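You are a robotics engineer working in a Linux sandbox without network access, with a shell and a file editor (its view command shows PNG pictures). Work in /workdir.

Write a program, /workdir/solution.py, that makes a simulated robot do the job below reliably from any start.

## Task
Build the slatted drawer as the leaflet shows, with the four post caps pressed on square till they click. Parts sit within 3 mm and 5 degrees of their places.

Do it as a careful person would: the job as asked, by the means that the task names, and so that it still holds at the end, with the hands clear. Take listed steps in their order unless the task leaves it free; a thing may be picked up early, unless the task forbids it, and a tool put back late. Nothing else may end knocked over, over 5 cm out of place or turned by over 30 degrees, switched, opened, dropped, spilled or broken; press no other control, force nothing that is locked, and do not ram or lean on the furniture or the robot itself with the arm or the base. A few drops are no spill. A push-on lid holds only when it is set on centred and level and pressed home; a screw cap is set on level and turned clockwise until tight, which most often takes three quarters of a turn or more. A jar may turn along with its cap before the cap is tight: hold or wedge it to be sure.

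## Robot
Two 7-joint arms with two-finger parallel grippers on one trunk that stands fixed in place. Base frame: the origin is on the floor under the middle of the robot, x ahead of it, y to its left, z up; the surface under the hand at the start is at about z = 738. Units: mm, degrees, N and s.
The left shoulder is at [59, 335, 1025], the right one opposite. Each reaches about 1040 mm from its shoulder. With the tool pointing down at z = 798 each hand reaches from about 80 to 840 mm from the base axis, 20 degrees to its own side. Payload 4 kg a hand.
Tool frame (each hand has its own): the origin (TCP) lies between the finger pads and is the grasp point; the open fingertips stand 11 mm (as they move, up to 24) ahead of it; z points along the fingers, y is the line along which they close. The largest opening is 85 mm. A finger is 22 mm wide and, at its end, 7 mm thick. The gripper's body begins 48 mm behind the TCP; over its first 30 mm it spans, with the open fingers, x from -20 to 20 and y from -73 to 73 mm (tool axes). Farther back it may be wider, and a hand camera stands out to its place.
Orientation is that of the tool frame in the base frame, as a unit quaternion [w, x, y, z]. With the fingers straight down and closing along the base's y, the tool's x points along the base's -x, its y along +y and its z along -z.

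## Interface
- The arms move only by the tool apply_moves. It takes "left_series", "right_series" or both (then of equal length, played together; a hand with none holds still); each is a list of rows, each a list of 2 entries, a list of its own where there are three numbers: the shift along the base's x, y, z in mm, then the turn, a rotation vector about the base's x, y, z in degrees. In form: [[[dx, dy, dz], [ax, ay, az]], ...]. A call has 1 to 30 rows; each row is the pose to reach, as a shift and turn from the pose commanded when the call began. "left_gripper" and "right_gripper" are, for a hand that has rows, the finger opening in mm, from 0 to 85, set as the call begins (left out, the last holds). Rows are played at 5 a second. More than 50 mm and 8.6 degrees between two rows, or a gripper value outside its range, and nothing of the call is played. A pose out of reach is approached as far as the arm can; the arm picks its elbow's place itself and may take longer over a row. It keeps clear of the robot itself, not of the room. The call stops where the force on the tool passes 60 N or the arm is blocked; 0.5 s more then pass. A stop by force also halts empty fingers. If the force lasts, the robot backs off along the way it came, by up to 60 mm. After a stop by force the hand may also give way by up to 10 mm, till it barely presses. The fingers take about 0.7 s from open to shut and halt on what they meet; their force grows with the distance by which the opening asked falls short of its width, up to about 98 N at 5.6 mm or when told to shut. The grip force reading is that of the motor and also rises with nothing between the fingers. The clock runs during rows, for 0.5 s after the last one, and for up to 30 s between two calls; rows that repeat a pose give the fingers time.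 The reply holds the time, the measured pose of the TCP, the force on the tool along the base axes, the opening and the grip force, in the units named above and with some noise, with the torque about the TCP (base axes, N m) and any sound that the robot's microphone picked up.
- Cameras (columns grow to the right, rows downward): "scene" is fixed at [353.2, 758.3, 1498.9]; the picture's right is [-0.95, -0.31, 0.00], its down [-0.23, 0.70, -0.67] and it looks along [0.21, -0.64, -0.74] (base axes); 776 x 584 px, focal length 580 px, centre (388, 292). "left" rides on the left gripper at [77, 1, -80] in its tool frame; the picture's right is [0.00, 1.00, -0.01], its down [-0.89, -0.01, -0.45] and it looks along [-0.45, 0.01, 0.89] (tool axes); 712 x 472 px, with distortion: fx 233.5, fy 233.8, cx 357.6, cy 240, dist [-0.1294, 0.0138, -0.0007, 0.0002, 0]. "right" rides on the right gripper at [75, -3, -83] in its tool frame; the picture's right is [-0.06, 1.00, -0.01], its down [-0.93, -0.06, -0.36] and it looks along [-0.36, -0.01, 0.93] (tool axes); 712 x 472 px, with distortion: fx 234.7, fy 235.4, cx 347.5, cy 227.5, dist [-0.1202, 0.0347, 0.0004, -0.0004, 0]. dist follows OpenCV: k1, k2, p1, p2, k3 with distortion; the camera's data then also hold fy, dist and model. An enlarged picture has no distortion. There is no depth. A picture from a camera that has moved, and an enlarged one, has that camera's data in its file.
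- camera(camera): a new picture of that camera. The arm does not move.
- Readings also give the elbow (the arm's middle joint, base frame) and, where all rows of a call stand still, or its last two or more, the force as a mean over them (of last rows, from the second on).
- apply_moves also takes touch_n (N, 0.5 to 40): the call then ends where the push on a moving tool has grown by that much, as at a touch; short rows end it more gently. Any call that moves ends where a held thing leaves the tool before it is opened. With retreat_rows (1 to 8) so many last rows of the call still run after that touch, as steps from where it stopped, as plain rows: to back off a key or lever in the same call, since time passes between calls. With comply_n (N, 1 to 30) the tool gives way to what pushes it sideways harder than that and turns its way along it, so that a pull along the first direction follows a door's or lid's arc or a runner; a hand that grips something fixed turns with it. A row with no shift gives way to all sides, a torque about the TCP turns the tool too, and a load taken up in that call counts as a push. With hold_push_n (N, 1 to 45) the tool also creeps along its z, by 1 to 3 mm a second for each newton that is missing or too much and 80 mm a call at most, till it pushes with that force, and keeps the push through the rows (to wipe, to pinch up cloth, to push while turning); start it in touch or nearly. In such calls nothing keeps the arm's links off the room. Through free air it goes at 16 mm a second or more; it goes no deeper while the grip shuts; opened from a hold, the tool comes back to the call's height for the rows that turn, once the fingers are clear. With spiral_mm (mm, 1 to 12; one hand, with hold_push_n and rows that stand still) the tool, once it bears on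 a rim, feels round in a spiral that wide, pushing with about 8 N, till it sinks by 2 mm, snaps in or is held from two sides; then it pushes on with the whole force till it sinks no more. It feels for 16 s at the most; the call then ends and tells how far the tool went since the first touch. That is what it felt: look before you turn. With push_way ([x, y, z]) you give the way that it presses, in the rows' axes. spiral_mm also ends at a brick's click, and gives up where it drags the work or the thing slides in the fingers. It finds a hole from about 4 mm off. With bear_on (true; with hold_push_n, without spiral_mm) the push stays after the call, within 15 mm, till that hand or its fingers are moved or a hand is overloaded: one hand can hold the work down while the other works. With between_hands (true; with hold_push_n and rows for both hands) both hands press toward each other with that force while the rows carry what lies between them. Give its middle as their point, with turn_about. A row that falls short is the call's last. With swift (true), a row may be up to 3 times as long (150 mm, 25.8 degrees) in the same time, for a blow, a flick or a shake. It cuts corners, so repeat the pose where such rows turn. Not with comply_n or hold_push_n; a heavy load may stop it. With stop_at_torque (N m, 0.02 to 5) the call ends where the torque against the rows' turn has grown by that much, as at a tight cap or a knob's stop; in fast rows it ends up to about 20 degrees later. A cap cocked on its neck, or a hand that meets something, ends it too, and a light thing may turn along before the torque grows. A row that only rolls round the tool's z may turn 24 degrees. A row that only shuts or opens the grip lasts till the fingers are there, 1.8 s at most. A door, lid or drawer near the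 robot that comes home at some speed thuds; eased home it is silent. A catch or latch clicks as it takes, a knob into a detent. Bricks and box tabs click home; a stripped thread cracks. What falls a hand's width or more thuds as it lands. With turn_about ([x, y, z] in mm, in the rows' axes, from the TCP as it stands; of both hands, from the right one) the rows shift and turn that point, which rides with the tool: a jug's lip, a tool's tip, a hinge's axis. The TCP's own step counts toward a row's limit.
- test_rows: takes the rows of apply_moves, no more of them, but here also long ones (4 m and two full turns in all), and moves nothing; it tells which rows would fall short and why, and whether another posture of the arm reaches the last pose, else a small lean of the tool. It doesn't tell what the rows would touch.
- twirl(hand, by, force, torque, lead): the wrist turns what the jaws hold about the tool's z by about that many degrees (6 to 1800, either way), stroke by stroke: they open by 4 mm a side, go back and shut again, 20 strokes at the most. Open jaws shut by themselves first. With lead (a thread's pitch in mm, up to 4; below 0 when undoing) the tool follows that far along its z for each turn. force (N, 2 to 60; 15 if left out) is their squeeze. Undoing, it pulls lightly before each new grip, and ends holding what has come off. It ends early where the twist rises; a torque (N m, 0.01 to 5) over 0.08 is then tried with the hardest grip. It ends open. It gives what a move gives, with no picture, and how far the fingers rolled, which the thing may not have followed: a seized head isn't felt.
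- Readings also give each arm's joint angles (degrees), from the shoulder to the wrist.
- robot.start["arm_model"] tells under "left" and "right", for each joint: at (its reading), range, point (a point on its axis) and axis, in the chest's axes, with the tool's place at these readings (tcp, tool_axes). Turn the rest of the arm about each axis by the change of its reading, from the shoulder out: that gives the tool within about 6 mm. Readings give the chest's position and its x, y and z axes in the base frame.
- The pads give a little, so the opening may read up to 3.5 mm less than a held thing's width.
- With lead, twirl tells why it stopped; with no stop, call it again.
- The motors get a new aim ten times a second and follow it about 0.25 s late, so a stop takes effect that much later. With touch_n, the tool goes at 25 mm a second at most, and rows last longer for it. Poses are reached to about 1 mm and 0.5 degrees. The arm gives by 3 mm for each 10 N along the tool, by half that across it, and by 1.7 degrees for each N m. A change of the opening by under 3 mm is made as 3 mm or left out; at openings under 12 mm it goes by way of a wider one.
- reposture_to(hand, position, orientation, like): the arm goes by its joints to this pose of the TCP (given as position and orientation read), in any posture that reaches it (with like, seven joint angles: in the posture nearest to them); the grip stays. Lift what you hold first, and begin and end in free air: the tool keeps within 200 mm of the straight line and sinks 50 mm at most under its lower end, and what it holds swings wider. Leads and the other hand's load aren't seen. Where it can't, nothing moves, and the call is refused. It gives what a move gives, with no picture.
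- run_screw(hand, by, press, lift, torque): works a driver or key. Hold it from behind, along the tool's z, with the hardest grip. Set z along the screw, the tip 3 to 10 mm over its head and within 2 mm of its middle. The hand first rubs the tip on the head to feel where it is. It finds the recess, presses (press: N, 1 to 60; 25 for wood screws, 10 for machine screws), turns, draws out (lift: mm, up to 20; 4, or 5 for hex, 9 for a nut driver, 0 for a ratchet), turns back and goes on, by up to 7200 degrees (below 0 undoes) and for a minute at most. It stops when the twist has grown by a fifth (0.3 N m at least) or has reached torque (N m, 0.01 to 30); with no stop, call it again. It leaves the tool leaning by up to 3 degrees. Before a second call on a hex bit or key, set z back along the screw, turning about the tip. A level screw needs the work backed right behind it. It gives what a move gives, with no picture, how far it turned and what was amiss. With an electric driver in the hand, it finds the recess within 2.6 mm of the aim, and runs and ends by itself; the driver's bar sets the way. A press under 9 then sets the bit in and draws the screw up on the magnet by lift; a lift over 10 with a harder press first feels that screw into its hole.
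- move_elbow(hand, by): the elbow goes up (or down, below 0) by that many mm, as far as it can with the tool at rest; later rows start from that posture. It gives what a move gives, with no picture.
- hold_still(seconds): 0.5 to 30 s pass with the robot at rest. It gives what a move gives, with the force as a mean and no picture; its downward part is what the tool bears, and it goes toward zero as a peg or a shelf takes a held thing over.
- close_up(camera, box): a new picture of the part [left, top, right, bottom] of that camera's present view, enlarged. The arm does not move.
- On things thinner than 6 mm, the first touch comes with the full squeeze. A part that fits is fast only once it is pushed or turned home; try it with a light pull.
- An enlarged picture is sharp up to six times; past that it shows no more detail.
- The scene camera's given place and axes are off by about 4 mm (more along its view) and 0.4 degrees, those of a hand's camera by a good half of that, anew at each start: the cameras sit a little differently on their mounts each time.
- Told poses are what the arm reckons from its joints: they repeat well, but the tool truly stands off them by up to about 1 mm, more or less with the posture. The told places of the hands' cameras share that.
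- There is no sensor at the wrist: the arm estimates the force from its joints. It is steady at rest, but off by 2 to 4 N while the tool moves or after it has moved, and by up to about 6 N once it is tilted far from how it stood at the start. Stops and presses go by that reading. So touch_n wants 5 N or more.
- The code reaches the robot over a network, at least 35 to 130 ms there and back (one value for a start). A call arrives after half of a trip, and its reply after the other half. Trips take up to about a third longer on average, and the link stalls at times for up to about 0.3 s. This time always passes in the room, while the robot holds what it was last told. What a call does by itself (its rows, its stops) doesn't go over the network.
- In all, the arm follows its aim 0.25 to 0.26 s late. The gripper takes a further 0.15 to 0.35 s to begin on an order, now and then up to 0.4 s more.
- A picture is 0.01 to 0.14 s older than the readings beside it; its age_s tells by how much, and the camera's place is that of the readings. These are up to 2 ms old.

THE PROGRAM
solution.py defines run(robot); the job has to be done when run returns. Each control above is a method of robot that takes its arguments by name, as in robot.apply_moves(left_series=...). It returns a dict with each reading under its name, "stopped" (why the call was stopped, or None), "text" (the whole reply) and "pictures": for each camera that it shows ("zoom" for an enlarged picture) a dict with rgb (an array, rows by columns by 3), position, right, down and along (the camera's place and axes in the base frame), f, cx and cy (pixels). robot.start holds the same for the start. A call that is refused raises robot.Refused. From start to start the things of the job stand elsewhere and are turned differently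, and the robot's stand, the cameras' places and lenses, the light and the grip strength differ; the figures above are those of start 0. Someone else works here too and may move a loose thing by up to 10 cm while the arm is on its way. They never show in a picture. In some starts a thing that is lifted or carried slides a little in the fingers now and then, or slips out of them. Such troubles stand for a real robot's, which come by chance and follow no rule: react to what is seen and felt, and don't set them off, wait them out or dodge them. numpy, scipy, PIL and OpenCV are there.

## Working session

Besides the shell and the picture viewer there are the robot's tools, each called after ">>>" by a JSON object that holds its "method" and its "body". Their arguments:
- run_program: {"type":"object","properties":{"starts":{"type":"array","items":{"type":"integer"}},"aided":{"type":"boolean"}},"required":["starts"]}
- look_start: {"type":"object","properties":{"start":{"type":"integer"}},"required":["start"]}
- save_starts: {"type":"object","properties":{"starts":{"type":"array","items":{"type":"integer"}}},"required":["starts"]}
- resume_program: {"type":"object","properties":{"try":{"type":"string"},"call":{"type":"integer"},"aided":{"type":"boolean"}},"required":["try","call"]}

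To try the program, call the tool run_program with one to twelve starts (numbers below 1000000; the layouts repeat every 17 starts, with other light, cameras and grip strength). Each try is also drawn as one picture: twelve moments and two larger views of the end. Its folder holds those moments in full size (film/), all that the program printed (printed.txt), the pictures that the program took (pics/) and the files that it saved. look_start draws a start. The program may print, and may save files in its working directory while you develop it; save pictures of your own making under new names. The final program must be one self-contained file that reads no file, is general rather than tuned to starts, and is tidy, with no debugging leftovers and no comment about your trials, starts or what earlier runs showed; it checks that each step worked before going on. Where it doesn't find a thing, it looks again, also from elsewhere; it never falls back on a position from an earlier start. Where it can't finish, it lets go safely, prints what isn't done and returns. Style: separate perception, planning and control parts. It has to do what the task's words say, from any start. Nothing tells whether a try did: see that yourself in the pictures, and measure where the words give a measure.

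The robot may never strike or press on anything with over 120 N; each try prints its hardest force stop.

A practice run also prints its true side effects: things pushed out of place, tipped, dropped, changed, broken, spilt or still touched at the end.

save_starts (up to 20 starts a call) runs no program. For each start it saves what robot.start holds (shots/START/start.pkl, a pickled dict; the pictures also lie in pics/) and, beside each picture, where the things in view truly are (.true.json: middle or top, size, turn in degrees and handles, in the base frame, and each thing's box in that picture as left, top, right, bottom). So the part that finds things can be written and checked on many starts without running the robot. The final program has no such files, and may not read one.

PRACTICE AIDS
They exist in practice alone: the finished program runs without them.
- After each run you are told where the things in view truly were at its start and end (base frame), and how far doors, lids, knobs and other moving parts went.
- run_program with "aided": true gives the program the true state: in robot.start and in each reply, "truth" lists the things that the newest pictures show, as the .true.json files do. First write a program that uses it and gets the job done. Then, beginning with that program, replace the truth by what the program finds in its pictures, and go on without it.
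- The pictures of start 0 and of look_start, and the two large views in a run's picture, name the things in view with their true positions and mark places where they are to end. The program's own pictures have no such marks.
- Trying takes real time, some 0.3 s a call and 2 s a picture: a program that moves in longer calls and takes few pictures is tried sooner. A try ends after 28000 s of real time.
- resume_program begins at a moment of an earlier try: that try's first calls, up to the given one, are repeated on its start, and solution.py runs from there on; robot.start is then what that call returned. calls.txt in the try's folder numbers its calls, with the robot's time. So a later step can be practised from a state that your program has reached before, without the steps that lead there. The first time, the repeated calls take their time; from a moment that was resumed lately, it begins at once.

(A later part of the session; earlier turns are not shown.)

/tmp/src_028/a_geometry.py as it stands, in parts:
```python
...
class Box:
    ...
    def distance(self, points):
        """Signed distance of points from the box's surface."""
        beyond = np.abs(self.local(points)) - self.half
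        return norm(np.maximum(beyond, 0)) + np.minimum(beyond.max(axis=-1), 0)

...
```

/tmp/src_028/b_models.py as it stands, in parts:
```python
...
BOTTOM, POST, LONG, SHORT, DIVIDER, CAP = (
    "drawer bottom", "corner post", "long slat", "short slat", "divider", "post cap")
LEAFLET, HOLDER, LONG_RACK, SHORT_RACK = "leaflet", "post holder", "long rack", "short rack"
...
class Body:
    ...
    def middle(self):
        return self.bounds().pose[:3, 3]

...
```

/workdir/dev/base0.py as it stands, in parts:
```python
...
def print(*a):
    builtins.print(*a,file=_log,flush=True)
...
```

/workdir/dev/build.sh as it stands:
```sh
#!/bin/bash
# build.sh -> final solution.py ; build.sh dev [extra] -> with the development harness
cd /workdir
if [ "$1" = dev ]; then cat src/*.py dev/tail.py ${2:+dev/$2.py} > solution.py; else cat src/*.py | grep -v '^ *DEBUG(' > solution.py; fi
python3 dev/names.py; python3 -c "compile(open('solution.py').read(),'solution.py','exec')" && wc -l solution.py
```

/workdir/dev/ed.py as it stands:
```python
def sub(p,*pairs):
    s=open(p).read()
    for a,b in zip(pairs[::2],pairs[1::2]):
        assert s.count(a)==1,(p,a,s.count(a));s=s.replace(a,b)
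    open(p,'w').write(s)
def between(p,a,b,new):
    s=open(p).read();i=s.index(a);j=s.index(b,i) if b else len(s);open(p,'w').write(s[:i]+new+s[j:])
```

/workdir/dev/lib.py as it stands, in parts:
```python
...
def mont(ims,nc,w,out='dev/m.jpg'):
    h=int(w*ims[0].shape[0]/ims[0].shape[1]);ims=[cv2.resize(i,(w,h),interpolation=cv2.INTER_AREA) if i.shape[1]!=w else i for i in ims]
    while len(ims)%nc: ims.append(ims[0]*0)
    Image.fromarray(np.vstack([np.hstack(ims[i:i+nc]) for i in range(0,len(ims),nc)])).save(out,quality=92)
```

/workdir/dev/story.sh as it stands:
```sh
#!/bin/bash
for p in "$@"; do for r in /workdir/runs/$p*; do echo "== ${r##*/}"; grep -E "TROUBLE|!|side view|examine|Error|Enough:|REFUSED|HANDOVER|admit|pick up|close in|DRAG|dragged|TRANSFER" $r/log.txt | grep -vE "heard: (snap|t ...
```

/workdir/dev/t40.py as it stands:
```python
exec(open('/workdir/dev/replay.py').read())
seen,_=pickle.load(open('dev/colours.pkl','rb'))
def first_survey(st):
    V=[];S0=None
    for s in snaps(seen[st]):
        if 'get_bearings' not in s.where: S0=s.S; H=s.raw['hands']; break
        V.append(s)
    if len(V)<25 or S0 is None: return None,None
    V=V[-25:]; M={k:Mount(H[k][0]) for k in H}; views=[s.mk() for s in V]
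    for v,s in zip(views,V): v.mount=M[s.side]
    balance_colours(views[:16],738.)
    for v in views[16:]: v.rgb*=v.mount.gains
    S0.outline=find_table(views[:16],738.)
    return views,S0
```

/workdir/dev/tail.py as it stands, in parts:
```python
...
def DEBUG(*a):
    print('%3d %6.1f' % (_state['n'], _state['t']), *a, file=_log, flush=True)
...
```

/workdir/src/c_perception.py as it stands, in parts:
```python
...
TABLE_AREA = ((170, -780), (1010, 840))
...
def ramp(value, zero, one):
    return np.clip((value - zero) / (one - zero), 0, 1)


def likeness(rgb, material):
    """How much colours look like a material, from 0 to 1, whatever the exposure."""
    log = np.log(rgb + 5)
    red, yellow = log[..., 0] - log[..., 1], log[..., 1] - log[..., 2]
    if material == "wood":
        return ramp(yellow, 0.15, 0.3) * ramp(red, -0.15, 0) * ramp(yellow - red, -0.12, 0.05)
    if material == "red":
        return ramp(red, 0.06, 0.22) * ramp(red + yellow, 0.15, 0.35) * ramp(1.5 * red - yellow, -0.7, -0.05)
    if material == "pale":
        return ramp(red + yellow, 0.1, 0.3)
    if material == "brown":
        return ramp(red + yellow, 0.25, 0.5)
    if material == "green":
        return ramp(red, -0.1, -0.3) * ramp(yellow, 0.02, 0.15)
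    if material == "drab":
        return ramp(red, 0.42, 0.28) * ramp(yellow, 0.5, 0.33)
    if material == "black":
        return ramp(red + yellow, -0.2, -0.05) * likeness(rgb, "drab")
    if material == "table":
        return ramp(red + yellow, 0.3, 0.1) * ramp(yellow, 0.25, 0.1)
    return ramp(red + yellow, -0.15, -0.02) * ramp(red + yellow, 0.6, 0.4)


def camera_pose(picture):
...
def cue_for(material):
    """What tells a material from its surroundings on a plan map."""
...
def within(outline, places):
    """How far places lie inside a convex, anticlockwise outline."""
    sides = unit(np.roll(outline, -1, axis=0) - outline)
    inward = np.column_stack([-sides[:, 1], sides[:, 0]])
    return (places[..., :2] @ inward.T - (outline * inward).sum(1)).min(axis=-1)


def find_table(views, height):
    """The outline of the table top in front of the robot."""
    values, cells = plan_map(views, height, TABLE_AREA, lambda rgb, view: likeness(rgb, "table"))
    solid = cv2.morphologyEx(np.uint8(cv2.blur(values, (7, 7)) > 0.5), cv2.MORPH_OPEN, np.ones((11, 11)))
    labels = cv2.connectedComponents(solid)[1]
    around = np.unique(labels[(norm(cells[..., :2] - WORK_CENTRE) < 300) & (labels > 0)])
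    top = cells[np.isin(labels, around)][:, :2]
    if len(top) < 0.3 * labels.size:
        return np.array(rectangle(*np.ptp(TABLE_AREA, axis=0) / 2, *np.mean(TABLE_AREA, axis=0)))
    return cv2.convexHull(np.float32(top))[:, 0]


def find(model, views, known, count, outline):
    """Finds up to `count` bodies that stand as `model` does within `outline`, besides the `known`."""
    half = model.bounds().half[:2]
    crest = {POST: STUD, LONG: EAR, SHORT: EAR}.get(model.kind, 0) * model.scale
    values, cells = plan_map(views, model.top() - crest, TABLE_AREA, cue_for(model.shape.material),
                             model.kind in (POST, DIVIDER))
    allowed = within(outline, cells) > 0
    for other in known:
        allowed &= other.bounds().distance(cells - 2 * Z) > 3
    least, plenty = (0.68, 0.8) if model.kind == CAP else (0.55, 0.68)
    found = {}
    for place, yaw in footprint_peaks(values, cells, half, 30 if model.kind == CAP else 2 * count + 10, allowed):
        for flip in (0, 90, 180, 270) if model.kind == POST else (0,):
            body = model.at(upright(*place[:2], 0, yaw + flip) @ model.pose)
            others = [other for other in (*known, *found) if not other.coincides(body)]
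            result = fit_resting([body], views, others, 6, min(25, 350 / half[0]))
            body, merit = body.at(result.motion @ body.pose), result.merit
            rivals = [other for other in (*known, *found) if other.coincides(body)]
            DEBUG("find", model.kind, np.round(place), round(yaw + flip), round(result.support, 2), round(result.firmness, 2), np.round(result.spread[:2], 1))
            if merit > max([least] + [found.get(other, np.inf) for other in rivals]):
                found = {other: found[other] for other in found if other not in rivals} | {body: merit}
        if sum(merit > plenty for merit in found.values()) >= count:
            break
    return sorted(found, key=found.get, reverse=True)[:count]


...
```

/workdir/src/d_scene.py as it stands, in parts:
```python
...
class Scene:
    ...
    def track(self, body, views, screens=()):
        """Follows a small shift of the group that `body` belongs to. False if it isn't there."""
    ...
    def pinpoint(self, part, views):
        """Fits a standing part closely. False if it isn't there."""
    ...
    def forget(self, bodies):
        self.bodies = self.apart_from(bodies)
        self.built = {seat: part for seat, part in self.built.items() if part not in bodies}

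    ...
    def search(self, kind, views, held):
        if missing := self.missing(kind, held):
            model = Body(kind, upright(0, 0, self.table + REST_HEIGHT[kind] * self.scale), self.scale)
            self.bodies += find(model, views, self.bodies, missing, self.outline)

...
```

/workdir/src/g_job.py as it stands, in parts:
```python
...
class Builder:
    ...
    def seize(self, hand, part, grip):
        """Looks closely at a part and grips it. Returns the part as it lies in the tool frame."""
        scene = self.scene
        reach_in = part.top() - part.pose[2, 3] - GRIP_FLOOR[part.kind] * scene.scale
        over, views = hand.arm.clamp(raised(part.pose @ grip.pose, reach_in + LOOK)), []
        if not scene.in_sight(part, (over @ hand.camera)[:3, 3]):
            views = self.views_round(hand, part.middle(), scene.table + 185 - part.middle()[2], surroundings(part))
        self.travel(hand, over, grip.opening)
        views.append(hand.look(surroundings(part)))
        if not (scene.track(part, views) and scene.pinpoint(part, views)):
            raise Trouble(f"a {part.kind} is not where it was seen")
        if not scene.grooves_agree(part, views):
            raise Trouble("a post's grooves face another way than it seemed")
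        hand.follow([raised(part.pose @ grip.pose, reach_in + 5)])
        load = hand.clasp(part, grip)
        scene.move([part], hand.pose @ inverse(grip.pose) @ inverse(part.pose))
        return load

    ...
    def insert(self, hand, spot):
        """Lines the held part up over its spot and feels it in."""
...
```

View /workdir/dev/m.jpg

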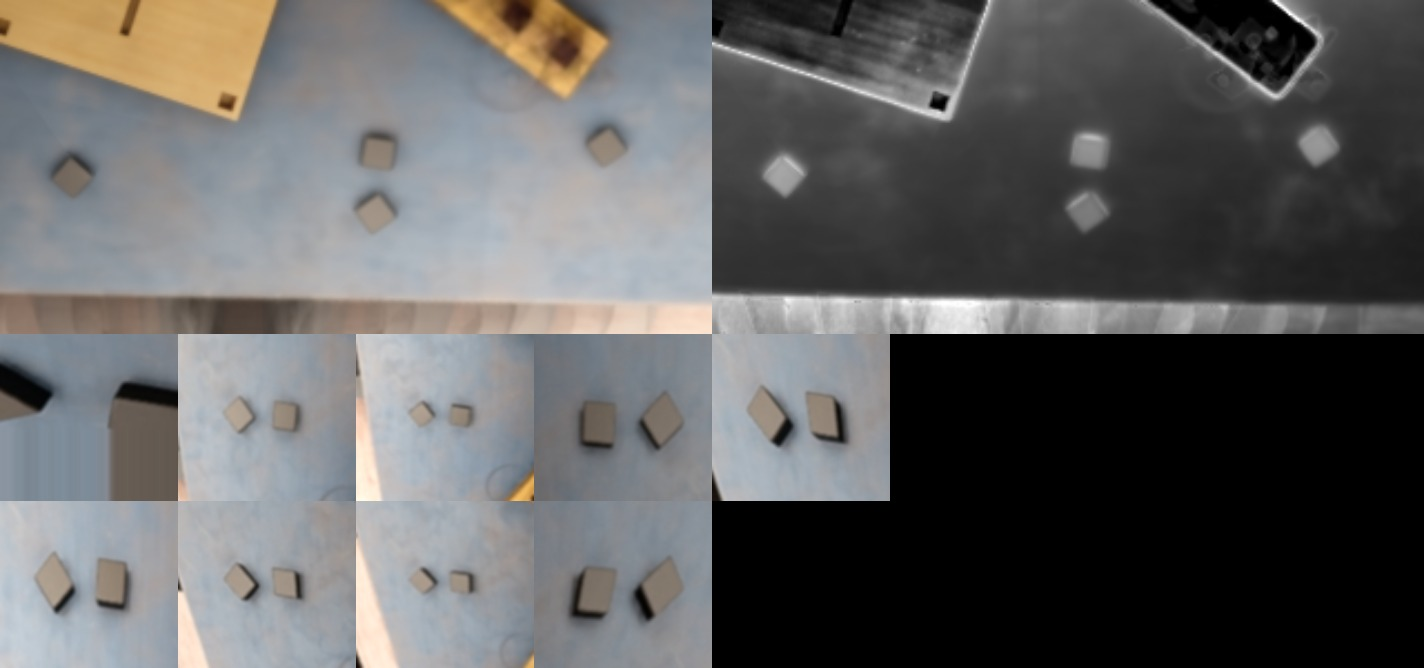

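```bash
cd /workdir && python3 - <<'E'
import sys; sys.path.insert(0,'dev')
from ed import *
p='src/c_perception.py'
sub(p,"distance(cells - 2 * Z) > 3","distance(cells - 2 * Z) > max(3, half.min() - 1.5)")
sub(p,'''        return ramp(red + yellow, 0.3, 0.1) * ramp(yellow, 0.25, 0.1)
''','''        return ramp(red + yellow, 0.3, 0.1) * ramp(yellow, 0.25, 0.1)
    if material == "blue":
        return ramp(red + yellow, 0.04, -0.06) * ramp(yellow, 0.05, -0.01)
''','TABLE_AREA, lambda rgb, view: likeness(rgb, "table"))','TABLE_AREA, cue_for("blue"))')
E
cat > dev/t42.py <<'E'
exec(open('/workdir/dev/t40.py').read())
from multiprocessing import Pool
def one(st):
    global DEBUG
    L=[];DEBUG=lambda *a:L.append(a)
    views,S=first_survey(st)
    if not S: return
    S.bodies=[b for b in S.bodies if b.kind!=CAP]; S.search(CAP,views,())
    return st,S.outline,len(L),[b.middle() for b in S.bodies if b.kind==CAP],min(within(S.outline,b.middle()) for b in S.bodies if b.kind!=LEAFLET)
with Pool(2) as P: R=[r for r in P.map(one,sorted(seen)) if r]
ims=[]
for k in range(17):
    im=np.full((215,410,3),255,'u1'); px=lambda P:np.int32((np.array(P)[:,:2]-TABLE_AREA[0])/4+2)[:,::-1].copy()
    print(k,*['%d:%d/%d/%d'%(r[0],r[2],len(r[3]),r[4]) for r in R if r[0]%17==k])
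    for r,c in zip([r for r in R if r[0]%17==k],[(255,0,0),(0,160,0),(0,0,255),(0,0,0),(255,0,255)]):
        cv2.polylines(im,[px(r[1])],True,c)
        for p in px(r[3]): cv2.circle(im,tuple(map(int,p)),4,c)
    ims.append(im[::-1,::-1])
mont(ims,4,330)
E
time OMP_NUM_THREADS=1 python3 dev/t42.py
```

```text
0 0:5/4/53 102:4/4/53 204:8/4/54 238:4/4/54 255:4/4/53
1 1:5/4/58 205:4/4/58 256:4/4/57
2 104:4/4/105 206:4/4/105 257:4/4/106 274:4/4/106
3 207:5/4/115 258:5/4/116
4 4:11/4/71 106:8/4/71 208:10/4/71 225:5/4/71 276:10/4/73
5 5:4/4/98 107:4/4/97 209:4/4/96 260:4/4/96
6 108:6/4/62 210:6/4/61 261:5/4/63
7 7:4/4/49 109:4/4/49 211:11/4/48 262:5/4/49
8 8:4/4/47 212:4/4/47 263:4/4/47
9 9:5/4/44 111:4/4/42 213:9/4/43 230:5/4/43 281:5/4/43
10 10:4/4/92 214:4/4/93 231:4/4/93 282:5/4/94
11 11:4/4/47 113:4/4/48 215:4/4/48 232:4/4/47 283:6/4/49
12 114:6/4/57 216:19/4/58 233:4/4/58 284:6/4/57
13 13:6/4/56 217:6/4/57 234:5/4/56 285:4/4/55
14 14:9/4/59 116:30/4/57 218:4/4/58 269:4/4/58
15 117:4/4/72 219:4/4/74 236:4/4/72 253:4/4/73 287:5/4/72
16 118:6/4/82 220:5/4/83 271:4/4/83
real	1m53.481s
user	3m24.310s
sys	0m12.401s
```

View /workdir/dev/m.jpg

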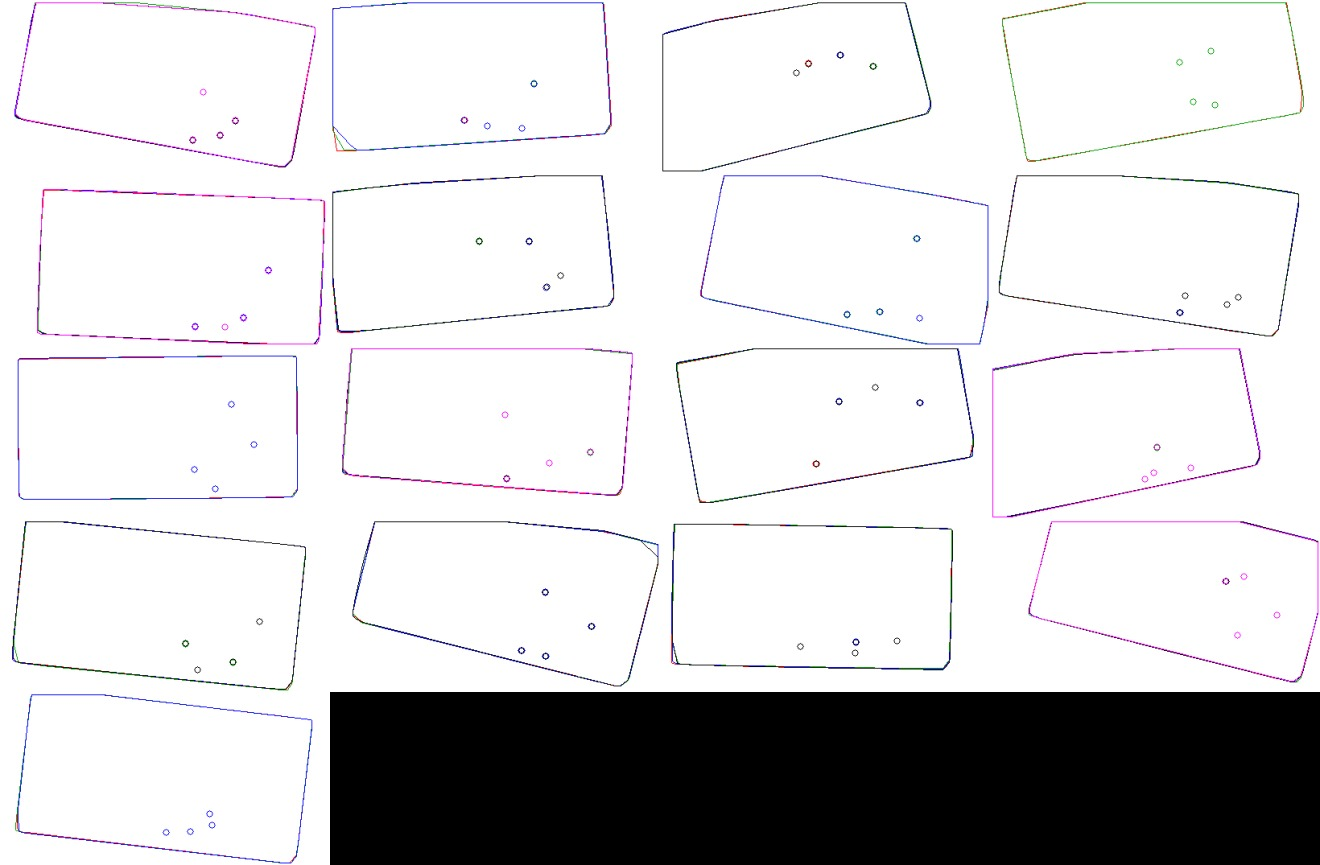

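```bash
cd /workdir && python3 - <<'E'
import sys; sys.path.insert(0,'dev')
from ed import *
p='src/c_perception.py'; g='src/g_job.py'
sub(p,'''        return ramp(red + yellow, 0.3, 0.1) * ramp(yellow, 0.25, 0.1)
    if material == "blue":
''','','cue_for("blue")','cue_for("table")','30 if model.kind == CAP','45 if model.kind == CAP')
sub(g,'''        if not (scene.track(part, views) and scene.pinpoint(part, views)):
''','''        if not (scene.track(part, views) and scene.pinpoint(part, views)):
            if not part.base:
                scene.forget([part])
''')
E
grep -n '"table"' src/*; OMP_NUM_THREADS=1 python3 dev/t37.py "[3]" > /tmp/t37.txt 2>&1; grep -c . /tmp/t37.txt; grep -E "BAD|tries [2-9]|Error" /tmp/t37.txt
```

```text
src/c_perception.py:35:    if material == "table":
src/c_perception.py:449:        table = some[(likeness(some, "table") > 0.9) & (some[:, 2] > 40)]
src/c_perception.py:512:    values, cells = plan_map(views, height, TABLE_AREA, cue_for("table"))
Still running in the background as job /tmp/bash_jobs.1000/aa138fc1d139 (pid 11043).
```

```bash
tail -n +4 /tmp/bash_jobs.1000/aa138fc1d139/stdout
```

```text
67
014_start111 3 [-0.05 -0.02] area 1.00 tries 1 ds 0.002 BAD ['long rack']
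014_start116 3 [ 0.08 -0.14] area 0.88 tries 1 ds 0.000 BAD ['post cap']
029_start284 3 [-0.13  0.04] area 0.79 tries 1 ds 0.000 BAD ['leaflet']
```

```bash
cd /workdir && dev/build.sh dev x5
```

```text
2699 solution.py
```

>>> {"method": "run_program", "body": {"starts": [281,283,116,289,290,292,294,295], "aided": true}}

```text
start 281: the program ran to its end; ended at 1571 s after 814 calls; force stops 0; side effects: none; picture: runs/030_start281/film.png
truly, at the start (base frame, mm): drawer bottom middle [572.0, 83.0, 746.0], turned -96.0 degrees; corner post middle [604.0, -214.0, 798.0], turned 127.0 degrees; corner post middle [637.0, -260.0, 798.0], turned 34.0 degrees; corner post middle [670.0, -305.0, 798.0], turned 122.0 degrees; corner post middle [704.0, -351.0, 798.0], turned 132.0 degrees; long slat middle [409.0, 439.0, 771.0], turned 81.0 degrees; long slat middle [442.0, 434.0, 771.0], turned 81.0 degrees; long slat middle [475.0, 429.0, 771.0], turned 81.0 degrees; long slat middle [508.0, 424.0, 771.0], turned 81.0 degrees; short slat middle [612.0, 401.0, 771.0], turned 77.0 degrees; short slat middle [644.0, 394.0, 771.0], turned 77.0 degrees; short slat middle [677.0, 386.0, 771.0], turned -104.0 degrees; short slat middle [709.0, 379.0, 771.0], turned 77.0 degrees; divider middle [741.0, 372.0, 795.0], turned 77.0 degrees; post cap middle [678.0, -19.0, 744.0], turned -102.0 degrees; post cap middle [440.0, -238.0, 744.0], turned 63.0 degrees
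truly, at the end (base frame, mm): drawer bottom middle [576.0, 82.0, 746.0], turned -96.0 degrees; corner post middle [655.0, 187.0, 796.0], turned 174.0 degrees; corner post middle [633.0, -36.0, 796.0], turned 84.0 degrees; corner post middle [497.0, -23.0, 796.0], turned -6.0 degrees; corner post middle [520.0, 201.0, 796.0], turned -96.0 degrees; long slat middle [508.0, 90.0, 821.0], turned 84.0 degrees; long slat middle [508.0, 89.0, 777.0], turned -96.0 degrees; long slat middle [644.0, 76.0, 777.0], turned 84.0 degrees; long slat middle [700.0, 73.0, 741.0], turned 74.0 degrees; short slat middle [565.0, -29.0, 777.0], turned 174.0 degrees; short slat middle [588.0, 194.0, 777.0], turned 174.0 degrees; short slat middle [588.0, 194.0, 821.0], turned -6.0 degrees; short slat middle [565.0, -29.0, 821.0], turned 175.0 degrees; divider middle [576.0, 82.0, 786.0], turned 174.0 degrees; post cap middle [497.0, -23.0, 850.0], turned 84.0 degrees; post cap middle [655.0, 187.0, 850.0], turned 85.0 degrees
The drawer is built, and all four caps have clicked.

start 283: the program ran to its end; ended at 1376 s after 688 calls; force stops 0; side effects: none; picture: runs/030_start283/film.png
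truly, at the start (base frame, mm): drawer bottom middle [535.0, 277.0, 756.0], turned 3.0 degrees; corner post middle [530.0, 51.0, 810.0], turned -51.0 degrees; corner post middle [569.0, 8.0, 810.0], turned 134.0 degrees; corner post middle [607.0, -35.0, 810.0], turned 42.0 degrees; corner post middle [646.0, -78.0, 810.0], turned 132.0 degrees; long slat middle [288.0, 512.0, 782.0], turned 88.0 degrees; long slat middle [322.0, 511.0, 782.0], turned 88.0 degrees; long slat middle [356.0, 510.0, 782.0], turned 88.0 degrees; long slat middle [390.0, 508.0, 782.0], turned 88.0 degrees; short slat middle [534.0, 452.0, 782.0], turned 106.0 degrees; short slat middle [567.0, 462.0, 782.0], turned 106.0 degrees; short slat middle [600.0, 471.0, 782.0], turned 106.0 degrees; short slat middle [632.0, 480.0, 782.0], turned 106.0 degrees; divider middle [665.0, 489.0, 807.0], turned 106.0 degrees; post cap middle [360.0, 83.0, 754.0], turned 159.0 degrees; post cap middle [415.0, -148.0, 754.0], turned 89.0 degrees
truly, at the end (base frame, mm): drawer bottom middle [535.0, 277.0, 756.0], turned 3.0 degrees; corner post middle [647.0, 353.0, 808.0], turned -177.0 degrees; corner post middle [654.0, 213.0, 808.0], turned 93.0 degrees; corner post middle [416.0, 340.0, 808.0], turned -86.0 degrees; corner post middle [424.0, 200.0, 808.0], turned 2.0 degrees; long slat middle [539.0, 206.0, 833.0], turned 3.0 degrees; long slat middle [532.0, 347.0, 833.0], turned 3.0 degrees; long slat middle [540.0, 206.0, 788.0], turned 3.0 degrees; long slat middle [532.0, 347.0, 788.0], turned 3.0 degrees; short slat middle [651.0, 283.0, 788.0], turned 93.0 degrees; short slat middle [420.0, 271.0, 788.0], turned 93.0 degrees; short slat middle [420.0, 270.0, 833.0], turned 93.0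 degrees; short slat middle [651.0, 283.0, 833.0], turned 93.0 degrees; divider middle [535.0, 276.0, 797.0], turned 93.0 degrees; post cap middle [424.0, 200.0, 863.0], turned -177.0 degrees; post cap middle [654.0, 213.0, 863.0], turned 93.0 degrees
The drawer is built, and all four caps have clicked.

start 116: the program ran to its end; ended at 1293 s after 634 calls; force stops 0; side effects: none; picture: runs/030_start116/film.png
truly, at the start (base frame, mm): drawer bottom middle [553.0, 96.0, 740.0], turned -108.0 degrees; corner post middle [598.0, -159.0, 789.0], turned 137.0 degrees; corner post middle [566.0, -202.0, 789.0], turned -127.0 degrees; corner post middle [533.0, -246.0, 789.0], turned 141.0 degrees; corner post middle [501.0, -289.0, 789.0], turned -38.0 degrees; long slat middle [347.0, 337.0, 763.0], turned 104.0 degrees; long slat middle [378.0, 345.0, 763.0], turned 104.0 degrees; long slat middle [408.0, 353.0, 763.0], turned 104.0 degrees; long slat middle [439.0, 360.0, 763.0], turned 104.0 degrees; short slat middle [543.0, 326.0, 763.0], turned -80.0 degrees; short slat middle [574.0, 331.0, 763.0], turned 100.0 degrees; short slat middle [605.0, 336.0, 763.0], turned -80.0 degrees; short slat middle [636.0, 341.0, 763.0], turned 100.0 degrees; divider middle [670.0, 330.0, 787.0], turned 101.0 degrees; post cap middle [388.0, 154.0, 738.0], turned -131.0 degrees; post cap middle [416.0, -326.0, 738.0], turned 125.0 degrees
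truly, at the end (base frame, mm): drawer bottom middle [556.0, 90.0, 740.0], turned -110.0 degrees; corner post middle [653.0, 170.0, 787.0], turned 160.0 degrees; corner post middle [530.0, 213.0, 787.0], turned -109.0 degrees; corner post middle [581.0, -32.0, 787.0], turned 70.0 degrees; corner post middle [459.0, 11.0, 787.0], turned -20.0 degrees; long slat middle [617.0, 69.0, 811.0], turned 71.0 degrees; long slat middle [495.0, 113.0, 811.0], turned -109.0 degrees; long slat middle [495.0, 112.0, 769.0], turned 70.0 degrees; long slat middle [617.0, 68.0, 769.0], turned 71.0 degrees; short slat middle [520.0, -10.0, 769.0], turned -20.0 degrees; short slat middle [592.0, 191.0, 769.0], turned 160.0 degrees; short slat middle [592.0, 191.0, 811.0], turned -20.0 degrees; short slat middle [521.0, -11.0, 811.0], turned 161.0 degrees; divider middle [556.0, 90.0, 777.0], turned 160.0 degrees; post cap middle [581.0, -32.0, 839.0], turned 71.0 degrees; post cap middle [459.0, 11.0, 839.0], turned -110.0 degrees
The drawer is built, and all four caps have clicked.

start 289: the program ran to its end; ended at 1156 s after 666 calls; force stops 0; side effects: none; picture: runs/030_start289/film.png
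truly, at the start (base frame, mm): drawer bottom middle [531.0, 40.0, 747.0], turned -85.0 degrees; corner post middle [680.0, -174.0, 798.0], turned 140.0 degrees; corner post middle [645.0, -216.0, 798.0], turned 44.0 degrees; corner post middle [610.0, -258.0, 798.0], turned -40.0 degrees; corner post middle [575.0, -300.0, 798.0], turned -42.0 degrees; long slat middle [432.0, 406.0, 771.0], turned 74.0 degrees; long slat middle [463.0, 397.0, 771.0], turned 74.0 degrees; long slat middle [494.0, 389.0, 771.0], turned 74.0 degrees; long slat middle [525.0, 380.0, 771.0], turned 74.0 degrees; short slat middle [694.0, 316.0, 771.0], turned 71.0 degrees; short slat middle [725.0, 305.0, 771.0], turned 71.0 degrees; short slat middle [755.0, 294.0, 771.0], turned 71.0 degrees; short slat middle [785.0, 284.0, 771.0], turned 71.0 degrees; divider middle [816.0, 273.0, 795.0], turned 71.0 degrees; post cap middle [564.0, -158.0, 745.0], turned -4.0 degrees; post cap middle [326.0, -105.0, 745.0], turned 94.0 degrees
truly, at the end (base frame, mm): drawer bottom middle [531.0, 40.0, 747.0], turned -85.0 degrees; corner post middle [587.0, 155.0, 796.0], turned -175.0 degrees; corner post middle [607.0, -62.0, 796.0], turned 95.0 degrees; corner post middle [474.0, -75.0, 796.0], turned 5.0 degrees; corner post middle [454.0, 143.0, 796.0], turned -85.0 degrees; long slat middle [464.0, 34.0, 820.0], turned -85.0 degrees; long slat middle [464.0, 34.0, 777.0], turned -85.0 degrees; long slat middle [597.0, 47.0, 777.0], turned -85.0 degrees; long slat middle [597.0, 46.0, 820.0], turned -85.0 degrees; short slat middle [521.0, 149.0, 777.0], turned 5.0 degrees; short slat middle [541.0, -69.0, 777.0], turned -175.0 degrees; short slat middle [521.0, 149.0, 820.0], turned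 5.0 degrees; short slat middle [541.0, -68.0, 820.0], turned -175.0 degrees; divider middle [530.0, 40.0, 785.0], turned -175.0 degrees; post cap middle [474.0, -75.0, 848.0], turned -175.0 degrees; post cap middle [454.0, 143.0, 848.0], turned 95.0 degrees
Not done: no post cap can be taken to its place. Not in place: 1 x post cap

start 290: the program ran to its end; ended at 1683 s after 909 calls; force stops 0; side effects: none; picture: runs/030_start290/film.png
truly, at the start (base frame, mm): drawer bottom middle [581.0, 165.0, 746.0], turned -70.0 degrees; corner post middle [488.0, 8.0, 796.0], turned 11.0 degrees; corner post middle [498.0, -46.0, 796.0], turned -174.0 degrees; corner post middle [508.0, -100.0, 796.0], turned 7.0 degrees; corner post middle [517.0, -153.0, 796.0], turned 101.0 degrees; long slat middle [383.0, 415.0, 769.0], turned 104.0 degrees; long slat middle [414.0, 423.0, 769.0], turned 104.0 degrees; long slat middle [445.0, 431.0, 769.0], turned 104.0 degrees; long slat middle [475.0, 438.0, 769.0], turned -76.0 degrees; short slat middle [598.0, 427.0, 769.0], turned 96.0 degrees; short slat middle [630.0, 430.0, 769.0], turned 96.0 degrees; short slat middle [661.0, 433.0, 769.0], turned 96.0 degrees; short slat middle [693.0, 436.0, 769.0], turned 96.0 degrees; divider middle [726.0, 426.0, 793.0], turned 96.0 degrees; post cap middle [423.0, 184.0, 744.0], turned -98.0 degrees; post cap middle [607.0, -162.0, 744.0], turned 21.0 degrees
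truly, at the end (base frame, mm): drawer bottom middle [579.0, 163.0, 746.0], turned -70.0 degrees; corner post middle [555.0, 39.0, 794.0], turned 20.0 degrees; corner post middle [480.0, 243.0, 794.0], turned -70.0 degrees; corner post middle [679.0, 84.0, 794.0], turned 110.0 degrees; corner post middle [604.0, 288.0, 794.0], turned -160.0 degrees; long slat middle [642.0, 186.0, 817.0], turned 110.0 degrees; long slat middle [517.0, 141.0, 817.0], turned 110.0 degrees; long slat middle [641.0, 187.0, 775.0], turned 110.0 degrees; long slat middle [517.0, 141.0, 775.0], turned -70.0 degrees; short slat middle [617.0, 62.0, 775.0], turned -160.0 degrees; short slat middle [542.0, 265.0, 775.0], turned -160.0 degrees; short slat middle [618.0, 62.0, 817.0], turned -160.0 degrees; short slat middle [542.0, 265.0, 817.0], turned -160.0 degrees; divider middle [579.0, 163.0, 784.0], turned -160.0 degrees; post cap middle [421.0, 168.0, 751.0], turned -164.0 degrees; post cap middle [555.0, 39.0, 846.0], turned 21.0 degrees
Not done: no post cap can be taken to its place. Not in place: 1 x post cap

start 292: the program ran to its end; ended at 1597 s after 713 calls; force stops 0; side effects: none; picture: runs/030_start292/film.png
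truly, at the start (base frame, mm): drawer bottom middle [597.0, 38.0, 756.0], turned 5.0 degrees; corner post middle [621.0, -107.0, 810.0], turned 10.0 degrees; corner post middle [626.0, -166.0, 810.0], turned -86.0 degrees; corner post middle [630.0, -224.0, 810.0], turned -171.0 degrees; corner post middle [635.0, -283.0, 810.0], turned 9.0 degrees; long slat middle [414.0, 276.0, 782.0], turned 95.0 degrees; long slat middle [449.0, 279.0, 782.0], turned 95.0 degrees; long slat middle [483.0, 281.0, 782.0], turned 95.0 degrees; long slat middle [517.0, 284.0, 782.0], turned 95.0 degrees; short slat middle [587.0, 333.0, 782.0], turned 89.0 degrees; short slat middle [622.0, 332.0, 782.0], turned 88.0 degrees; short slat middle [656.0, 330.0, 782.0], turned 88.0 degrees; short slat middle [691.0, 329.0, 782.0], turned 88.0 degrees; divider middle [725.0, 328.0, 807.0], turned 88.0 degrees; post cap middle [515.0, -159.0, 754.0], turned 58.0 degrees; post cap middle [769.0, -247.0, 754.0], turned 49.0 degrees
truly, at the end (base frame, mm): drawer bottom middle [600.0, 38.0, 756.0], turned 6.0 degrees; corner post middle [723.0, -21.0, 808.0], turned 96.0 degrees; corner post middle [709.0, 120.0, 808.0], turned -174.0 degrees; corner post middle [492.0, -45.0, 808.0], turned 5.0 degrees; corner post middle [477.0, 97.0, 808.0], turned -84.0 degrees; long slat middle [594.0, 108.0, 833.0], turned 6.0 degrees; long slat middle [608.0, -33.0, 833.0], turned 6.0 degrees; long slat middle [593.0, 108.0, 788.0], turned 6.0 degrees; long slat middle [608.0, -33.0, 788.0], turned 6.0 degrees; short slat middle [485.0, 26.0, 788.0], turned 96.0 degrees; short slat middle [716.0, 49.0, 788.0], turned 96.0 degrees; short slat middle [485.0, 26.0, 833.0], turned 96.0 degrees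; short slat middle [716.0, 49.0, 833.0], turned 96.0 degrees; divider middle [600.0, 38.0, 797.0], turned 96.0 degrees; post cap middle [709.0, 120.0, 864.0], turned 96.0 degrees; post cap middle [724.0, -21.0, 864.0], turned 6.0 degrees
The drawer is built, and all four caps have clicked.

start 294: the program ran to its end; ended at 1284 s after 625 calls; force stops 0; side effects: none; picture: runs/030_start294/film.png
truly, at the start (base frame, mm): drawer bottom middle [519.0, 167.0, 739.0], turned -83.0 degrees; corner post middle [518.0, -40.0, 792.0], turned 4.0 degrees; corner post middle [522.0, -97.0, 792.0], turned -80.0 degrees; corner post middle [526.0, -155.0, 792.0], turned -82.0 degrees; corner post middle [530.0, -212.0, 792.0], turned 7.0 degrees; long slat middle [354.0, 484.0, 765.0], turned 74.0 degrees; long slat middle [386.0, 475.0, 765.0], turned 74.0 degrees; long slat middle [419.0, 466.0, 765.0], turned 74.0 degrees; long slat middle [451.0, 457.0, 765.0], turned 74.0 degrees; short slat middle [555.0, 473.0, 765.0], turned 85.0 degrees; short slat middle [589.0, 471.0, 765.0], turned 86.0 degrees; short slat middle [622.0, 469.0, 765.0], turned 86.0 degrees; short slat middle [656.0, 467.0, 765.0], turned 86.0 degrees; divider middle [689.0, 465.0, 789.0], turned 86.0 degrees; post cap middle [513.0, -294.0, 737.0], turned -134.0 degrees; post cap middle [682.0, 111.0, 737.0], turned -88.0 degrees
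truly, at the end (base frame, mm): drawer bottom middle [521.0, 168.0, 739.0], turned -83.0 degrees; corner post middle [575.0, 290.0, 790.0], turned -172.0 degrees; corner post middle [438.0, 272.0, 790.0], turned -83.0 degrees; corner post middle [468.0, 46.0, 790.0], turned 7.0 degrees; corner post middle [605.0, 64.0, 790.0], turned 97.0 degrees; long slat middle [591.0, 177.0, 815.0], turned -82.0 degrees; long slat middle [452.0, 159.0, 815.0], turned -83.0 degrees; long slat middle [453.0, 159.0, 770.0], turned -83.0 degrees; long slat middle [591.0, 176.0, 770.0], turned 97.0 degrees; short slat middle [507.0, 281.0, 770.0], turned -172.0 degrees; short slat middle [537.0, 55.0, 770.0], turned -173.0 degrees; short slat middle [507.0, 281.0, 815.0], turned -172.0 degrees; short slat middle [537.0, 54.0, 815.0], turned -172.0 degrees; divider middle [521.0, 168.0, 779.0], turned 7.0 degrees; post cap middle [468.0, 46.0, 845.0], turned -83.0 degrees; post cap middle [575.0, 290.0, 845.0], turned 8.0 degrees
The drawer is built, and all four caps have clicked.

start 295: the program ran to its end; ended at 2232 s after 1089 calls; force stops 0; side effects: none; picture: runs/030_start295/film.png
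truly, at the start (base frame, mm): drawer bottom middle [582.0, -73.0, 757.0], turned 170.0 degrees; corner post middle [490.0, -246.0, 809.0], turned -32.0 degrees; corner post middle [461.0, -293.0, 809.0], turned -122.0 degrees; corner post middle [431.0, -340.0, 809.0], turned -116.0 degrees; corner post middle [402.0, -387.0, 809.0], turned -127.0 degrees; long slat middle [375.0, 209.0, 782.0], turned 78.0 degrees; long slat middle [407.0, 202.0, 782.0], turned 78.0 degrees; long slat middle [439.0, 195.0, 782.0], turned 78.0 degrees; long slat middle [476.0, 210.0, 782.0], turned 78.0 degrees; short slat middle [590.0, 227.0, 782.0], turned 105.0 degrees; short slat middle [622.0, 235.0, 782.0], turned 105.0 degrees; short slat middle [653.0, 244.0, 782.0], turned 105.0 degrees; short slat middle [685.0, 252.0, 782.0], turned 105.0 degrees; divider middle [716.0, 261.0, 806.0], turned 105.0 degrees; post cap middle [301.0, -437.0, 756.0], turned -114.0 degrees; post cap middle [318.0, -77.0, 756.0], turned -170.0 degrees
truly, at the end (base frame, mm): drawer bottom middle [583.0, -74.0, 757.0], turned 170.0 degrees; corner post middle [462.0, -121.0, 807.0], turned 80.0 degrees; corner post middle [486.0, 11.0, 807.0], turned -100.0 degrees; corner post middle [680.0, -160.0, 807.0], turned 79.0 degrees; corner post middle [703.0, -28.0, 807.0], turned 170.0 degrees; long slat middle [377.0, 210.0, 782.0], turned 78.0 degrees; long slat middle [472.0, 188.0, 782.0], turned 78.0 degrees; long slat middle [440.0, 195.0, 782.0], turned 78.0 degrees; long slat middle [595.0, -8.0, 788.0], turned 170.0 degrees; short slat middle [474.0, -55.0, 788.0], turned 80.0 degrees; short slat middle [692.0, -93.0, 788.0], turned 80.0 degrees; short slat middle [653.0, 244.0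, 782.0], turned 105.0 degrees; short slat middle [685.0, 252.0, 782.0], turned 105.0 degrees; divider middle [716.0, 261.0, 806.0], turned 105.0 degrees; post cap middle [301.0, -437.0, 756.0], turned -114.0 degrees; post cap middle [318.0, -77.0, 756.0], turned -170.0 degrees
Not done: a long slat does not go in. Not in place: 1 x divider, 3 x long slat, 3 x short slat, 4 x post cap
```

```bash
cd /workdir && ls && ls src dev && wc -l src/* && N=40 dev/story.sh 030_start281
```

```text
dev
pics
runs
shots
solution.py
src
src_v1
start0
dev:
base0.py
build.sh
col.py
collect.py
colours.pkl
ed.py
falls.py
ins.py
lib.py
m.jpg
m.png
m1.jpg
m2.jpg
mont.py
names.py
reach.py
rect.py
replay.py
sheet.py
sheet_a.jpg
sheet_b.jpg
state.py
states
story.sh
sum.sh
surveys.py
t1.py
t10.py
t11.py
t12.py
t13.py
t14.py
t15.py
t16.py
t17.py
t18.py
t2.py
t20.py
t21.py
t22.py
t23.py
t24.py
t25.py
t26.py
t27.py
t28.py
t29.py
t3.py
t30.py
t31.py
t32.py
t33.py
t34.py
t35.py
t36.py
t37.py
t38.py
t39.py
t4.py
t40.py
t41.py
t42.py
t5.py
t6.py
t7.py
t8.py
t9.py
tail.py
v1.py
v2.py
x1.py
x2.py
x3.py
x4.py
x5.py
x6.py

src:
a_geometry.py
b_models.py
c_perception.py
c_strays.py
d_scene.py
e_planning.py
f_control.py
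g_job.py
   159 src/a_geometry.py
   251 src/b_models.py
   588 src/c_perception.py
   179 src/c_strays.py
   268 src/d_scene.py
   470 src/e_planning.py
   166 src/f_control.py
   529 src/g_job.py
  2610 total
== 030_start281
 58   95.4 TRANSFER corner post left tilt 20 cost 6.6 seat [116. -71.   0.]
 72  135.7 TRANSFER corner post right tilt 10 cost 2.3 seat [116.  71.   0.]
 82  160.2 TROUBLE INDUCED fall of a corner post at 17/24
126  240.8   admit corner post 0.98 90 err(-0.5 0.4 0.1, -0.0 tilt 90)
126  240.8   pick up corner post right 1.1 legs 1 width 25 lean 0 61
132  261.8   close in corner post 0.99 [0.5 0.3 1.2 | -0.1 -0.6 0.1] err(1.0 0.1 1.1, -0.1 tilt 90) 
136  269.0 TRANSFER corner post right tilt 90 cost 2.9 seat [116.  71.   0.]
160  315.3 TRANSFER corner post right tilt 0 cost 1.4 seat [-116.   71.    0.]
173  343.1 TRANSFER corner post right tilt 0 cost 0.8 seat [-116.  -71.    0.]
186  365.0 TRANSFER post cap right tilt 0 cost 6.1 stopover [ 660. -160.  737.]
199  390.5 TRANSFER long slat left tilt 0 cost 2.5 seat [ 0. 71.  0.]
216  433.8 TRANSFER long slat left tilt 0 cost 2.5 seat [  0. -71.   0.]
231  466.6 TRANSFER short slat left tilt 0 cost 2.4 seat [116.   0.   0.]
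246  499.2 TRANSFER short slat left tilt 0 cost 2.3 seat [-116.    0.    0.]
260  528.9 TRANSFER divider left tilt 0 cost 1.3 stopover [ 0. 68. 28.]
269  545.3 TROUBLE INDUCED fall of a divider at 6/10
313  620.7   admit divider 0.98 90 err(-0.7 0.4 0.3, -0.3 tilt 90)
313  620.7   pick up divider right 6.0 legs 1 width 73 lean 0 11
319  643.2   close in divider 0.98 [-0.0 -0.7 -0.3 | 0.2 -0.9 -0.0] err(-0.8 -1.4 0.2, -0.3 tilt 90) 
326  658.1   side view 0.91 [1.3 -0.2 -0.9 | -0.2 0.7 -1.3]
326  658.1   examine 0.0 [-0.2 -0.6 0.6 | 0.0 0.0 0.0]  err(-1.1 0.8 -0.5, 0.8 tilt 133)
326  658.1 HANDOVER divider right [574. -16. 946.] 90
332  673.2   close in divider 0.98 [2.7 0.8 -2.6 | 0.3 -0.4 -0.4] err(1.3 0.4 -2.8, -0.9 tilt 54) 
342  696.2   side view 0.97 [-3.4 -0.7 2.6 | -0.7 0.5 0.3]
342  696.2   examine 0.0 [-3.1 -1.9 -1.8 | 0.0 -0.3 0.3]  err(-1.1 0.6 -0.4, 0.5 tilt 45)
342  696.2 TRANSFER divider left tilt 0 cost 0.4 stopover [ 0. 34. 28.]
350  711.7 TRANSFER divider left tilt 0 cost 0.8 stopover [ 0. 68. 28.]
363  735.2 TRANSFER long slat left tilt 0 cost 2.8 seat [  0. -71.  45.]
373  756.6 TROUBLE INDUCED fall of a long slat at 10/16
418  840.0   admit long slat 0.9 89 err(-0.2 0.1 0.2, 0.6 tilt 90)
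418  840.0   pick up long slat left 2.4 legs 1 width 36 lean 14 199
423  867.5   close in long slat 0.96 [0.7 0.0 0.6 | -1.1 -0.9 0.0] err(0.4 0.5 0.7, 0.6 tilt 90) 
430  883.1   side view 1.0 [-1.6 -0.9 -0.4 | -0.1 1.4 0.1]
430  883.1   examine 0.0 [-1.7 0.6 0.6 | 0.0 -1.0 1.0]  err(-0.8 0.4 0.2, 0.3 tilt 135)
430  883.1 HANDOVER long slat left [ 629.    6. 1003.] 90
437  900.9   close in long slat 0.97 [-1.6 0.2 0.0 | -0.2 0.7 -0.1] err(0.6 0.6 0.4, 0.8 tilt 118) 
446  922.2   side view 0.95 [2.2 -1.1 -1.4 | 0.1 -1.0 1.7]
446  922.2   examine 0.0 [0.2 -1.0 1.0 | 0.0 0.0 0.0]  err(-0.8 -0.8 0.1, -0.8 tilt 134)
446  922.2 TRANSFER long slat right tilt 10 cost 3.9 seat [ 0. 71. 45.]
454  939.9 TRANSFER long slat left tilt 0 cost 2.5 seat [  0. -71.  45.]
```

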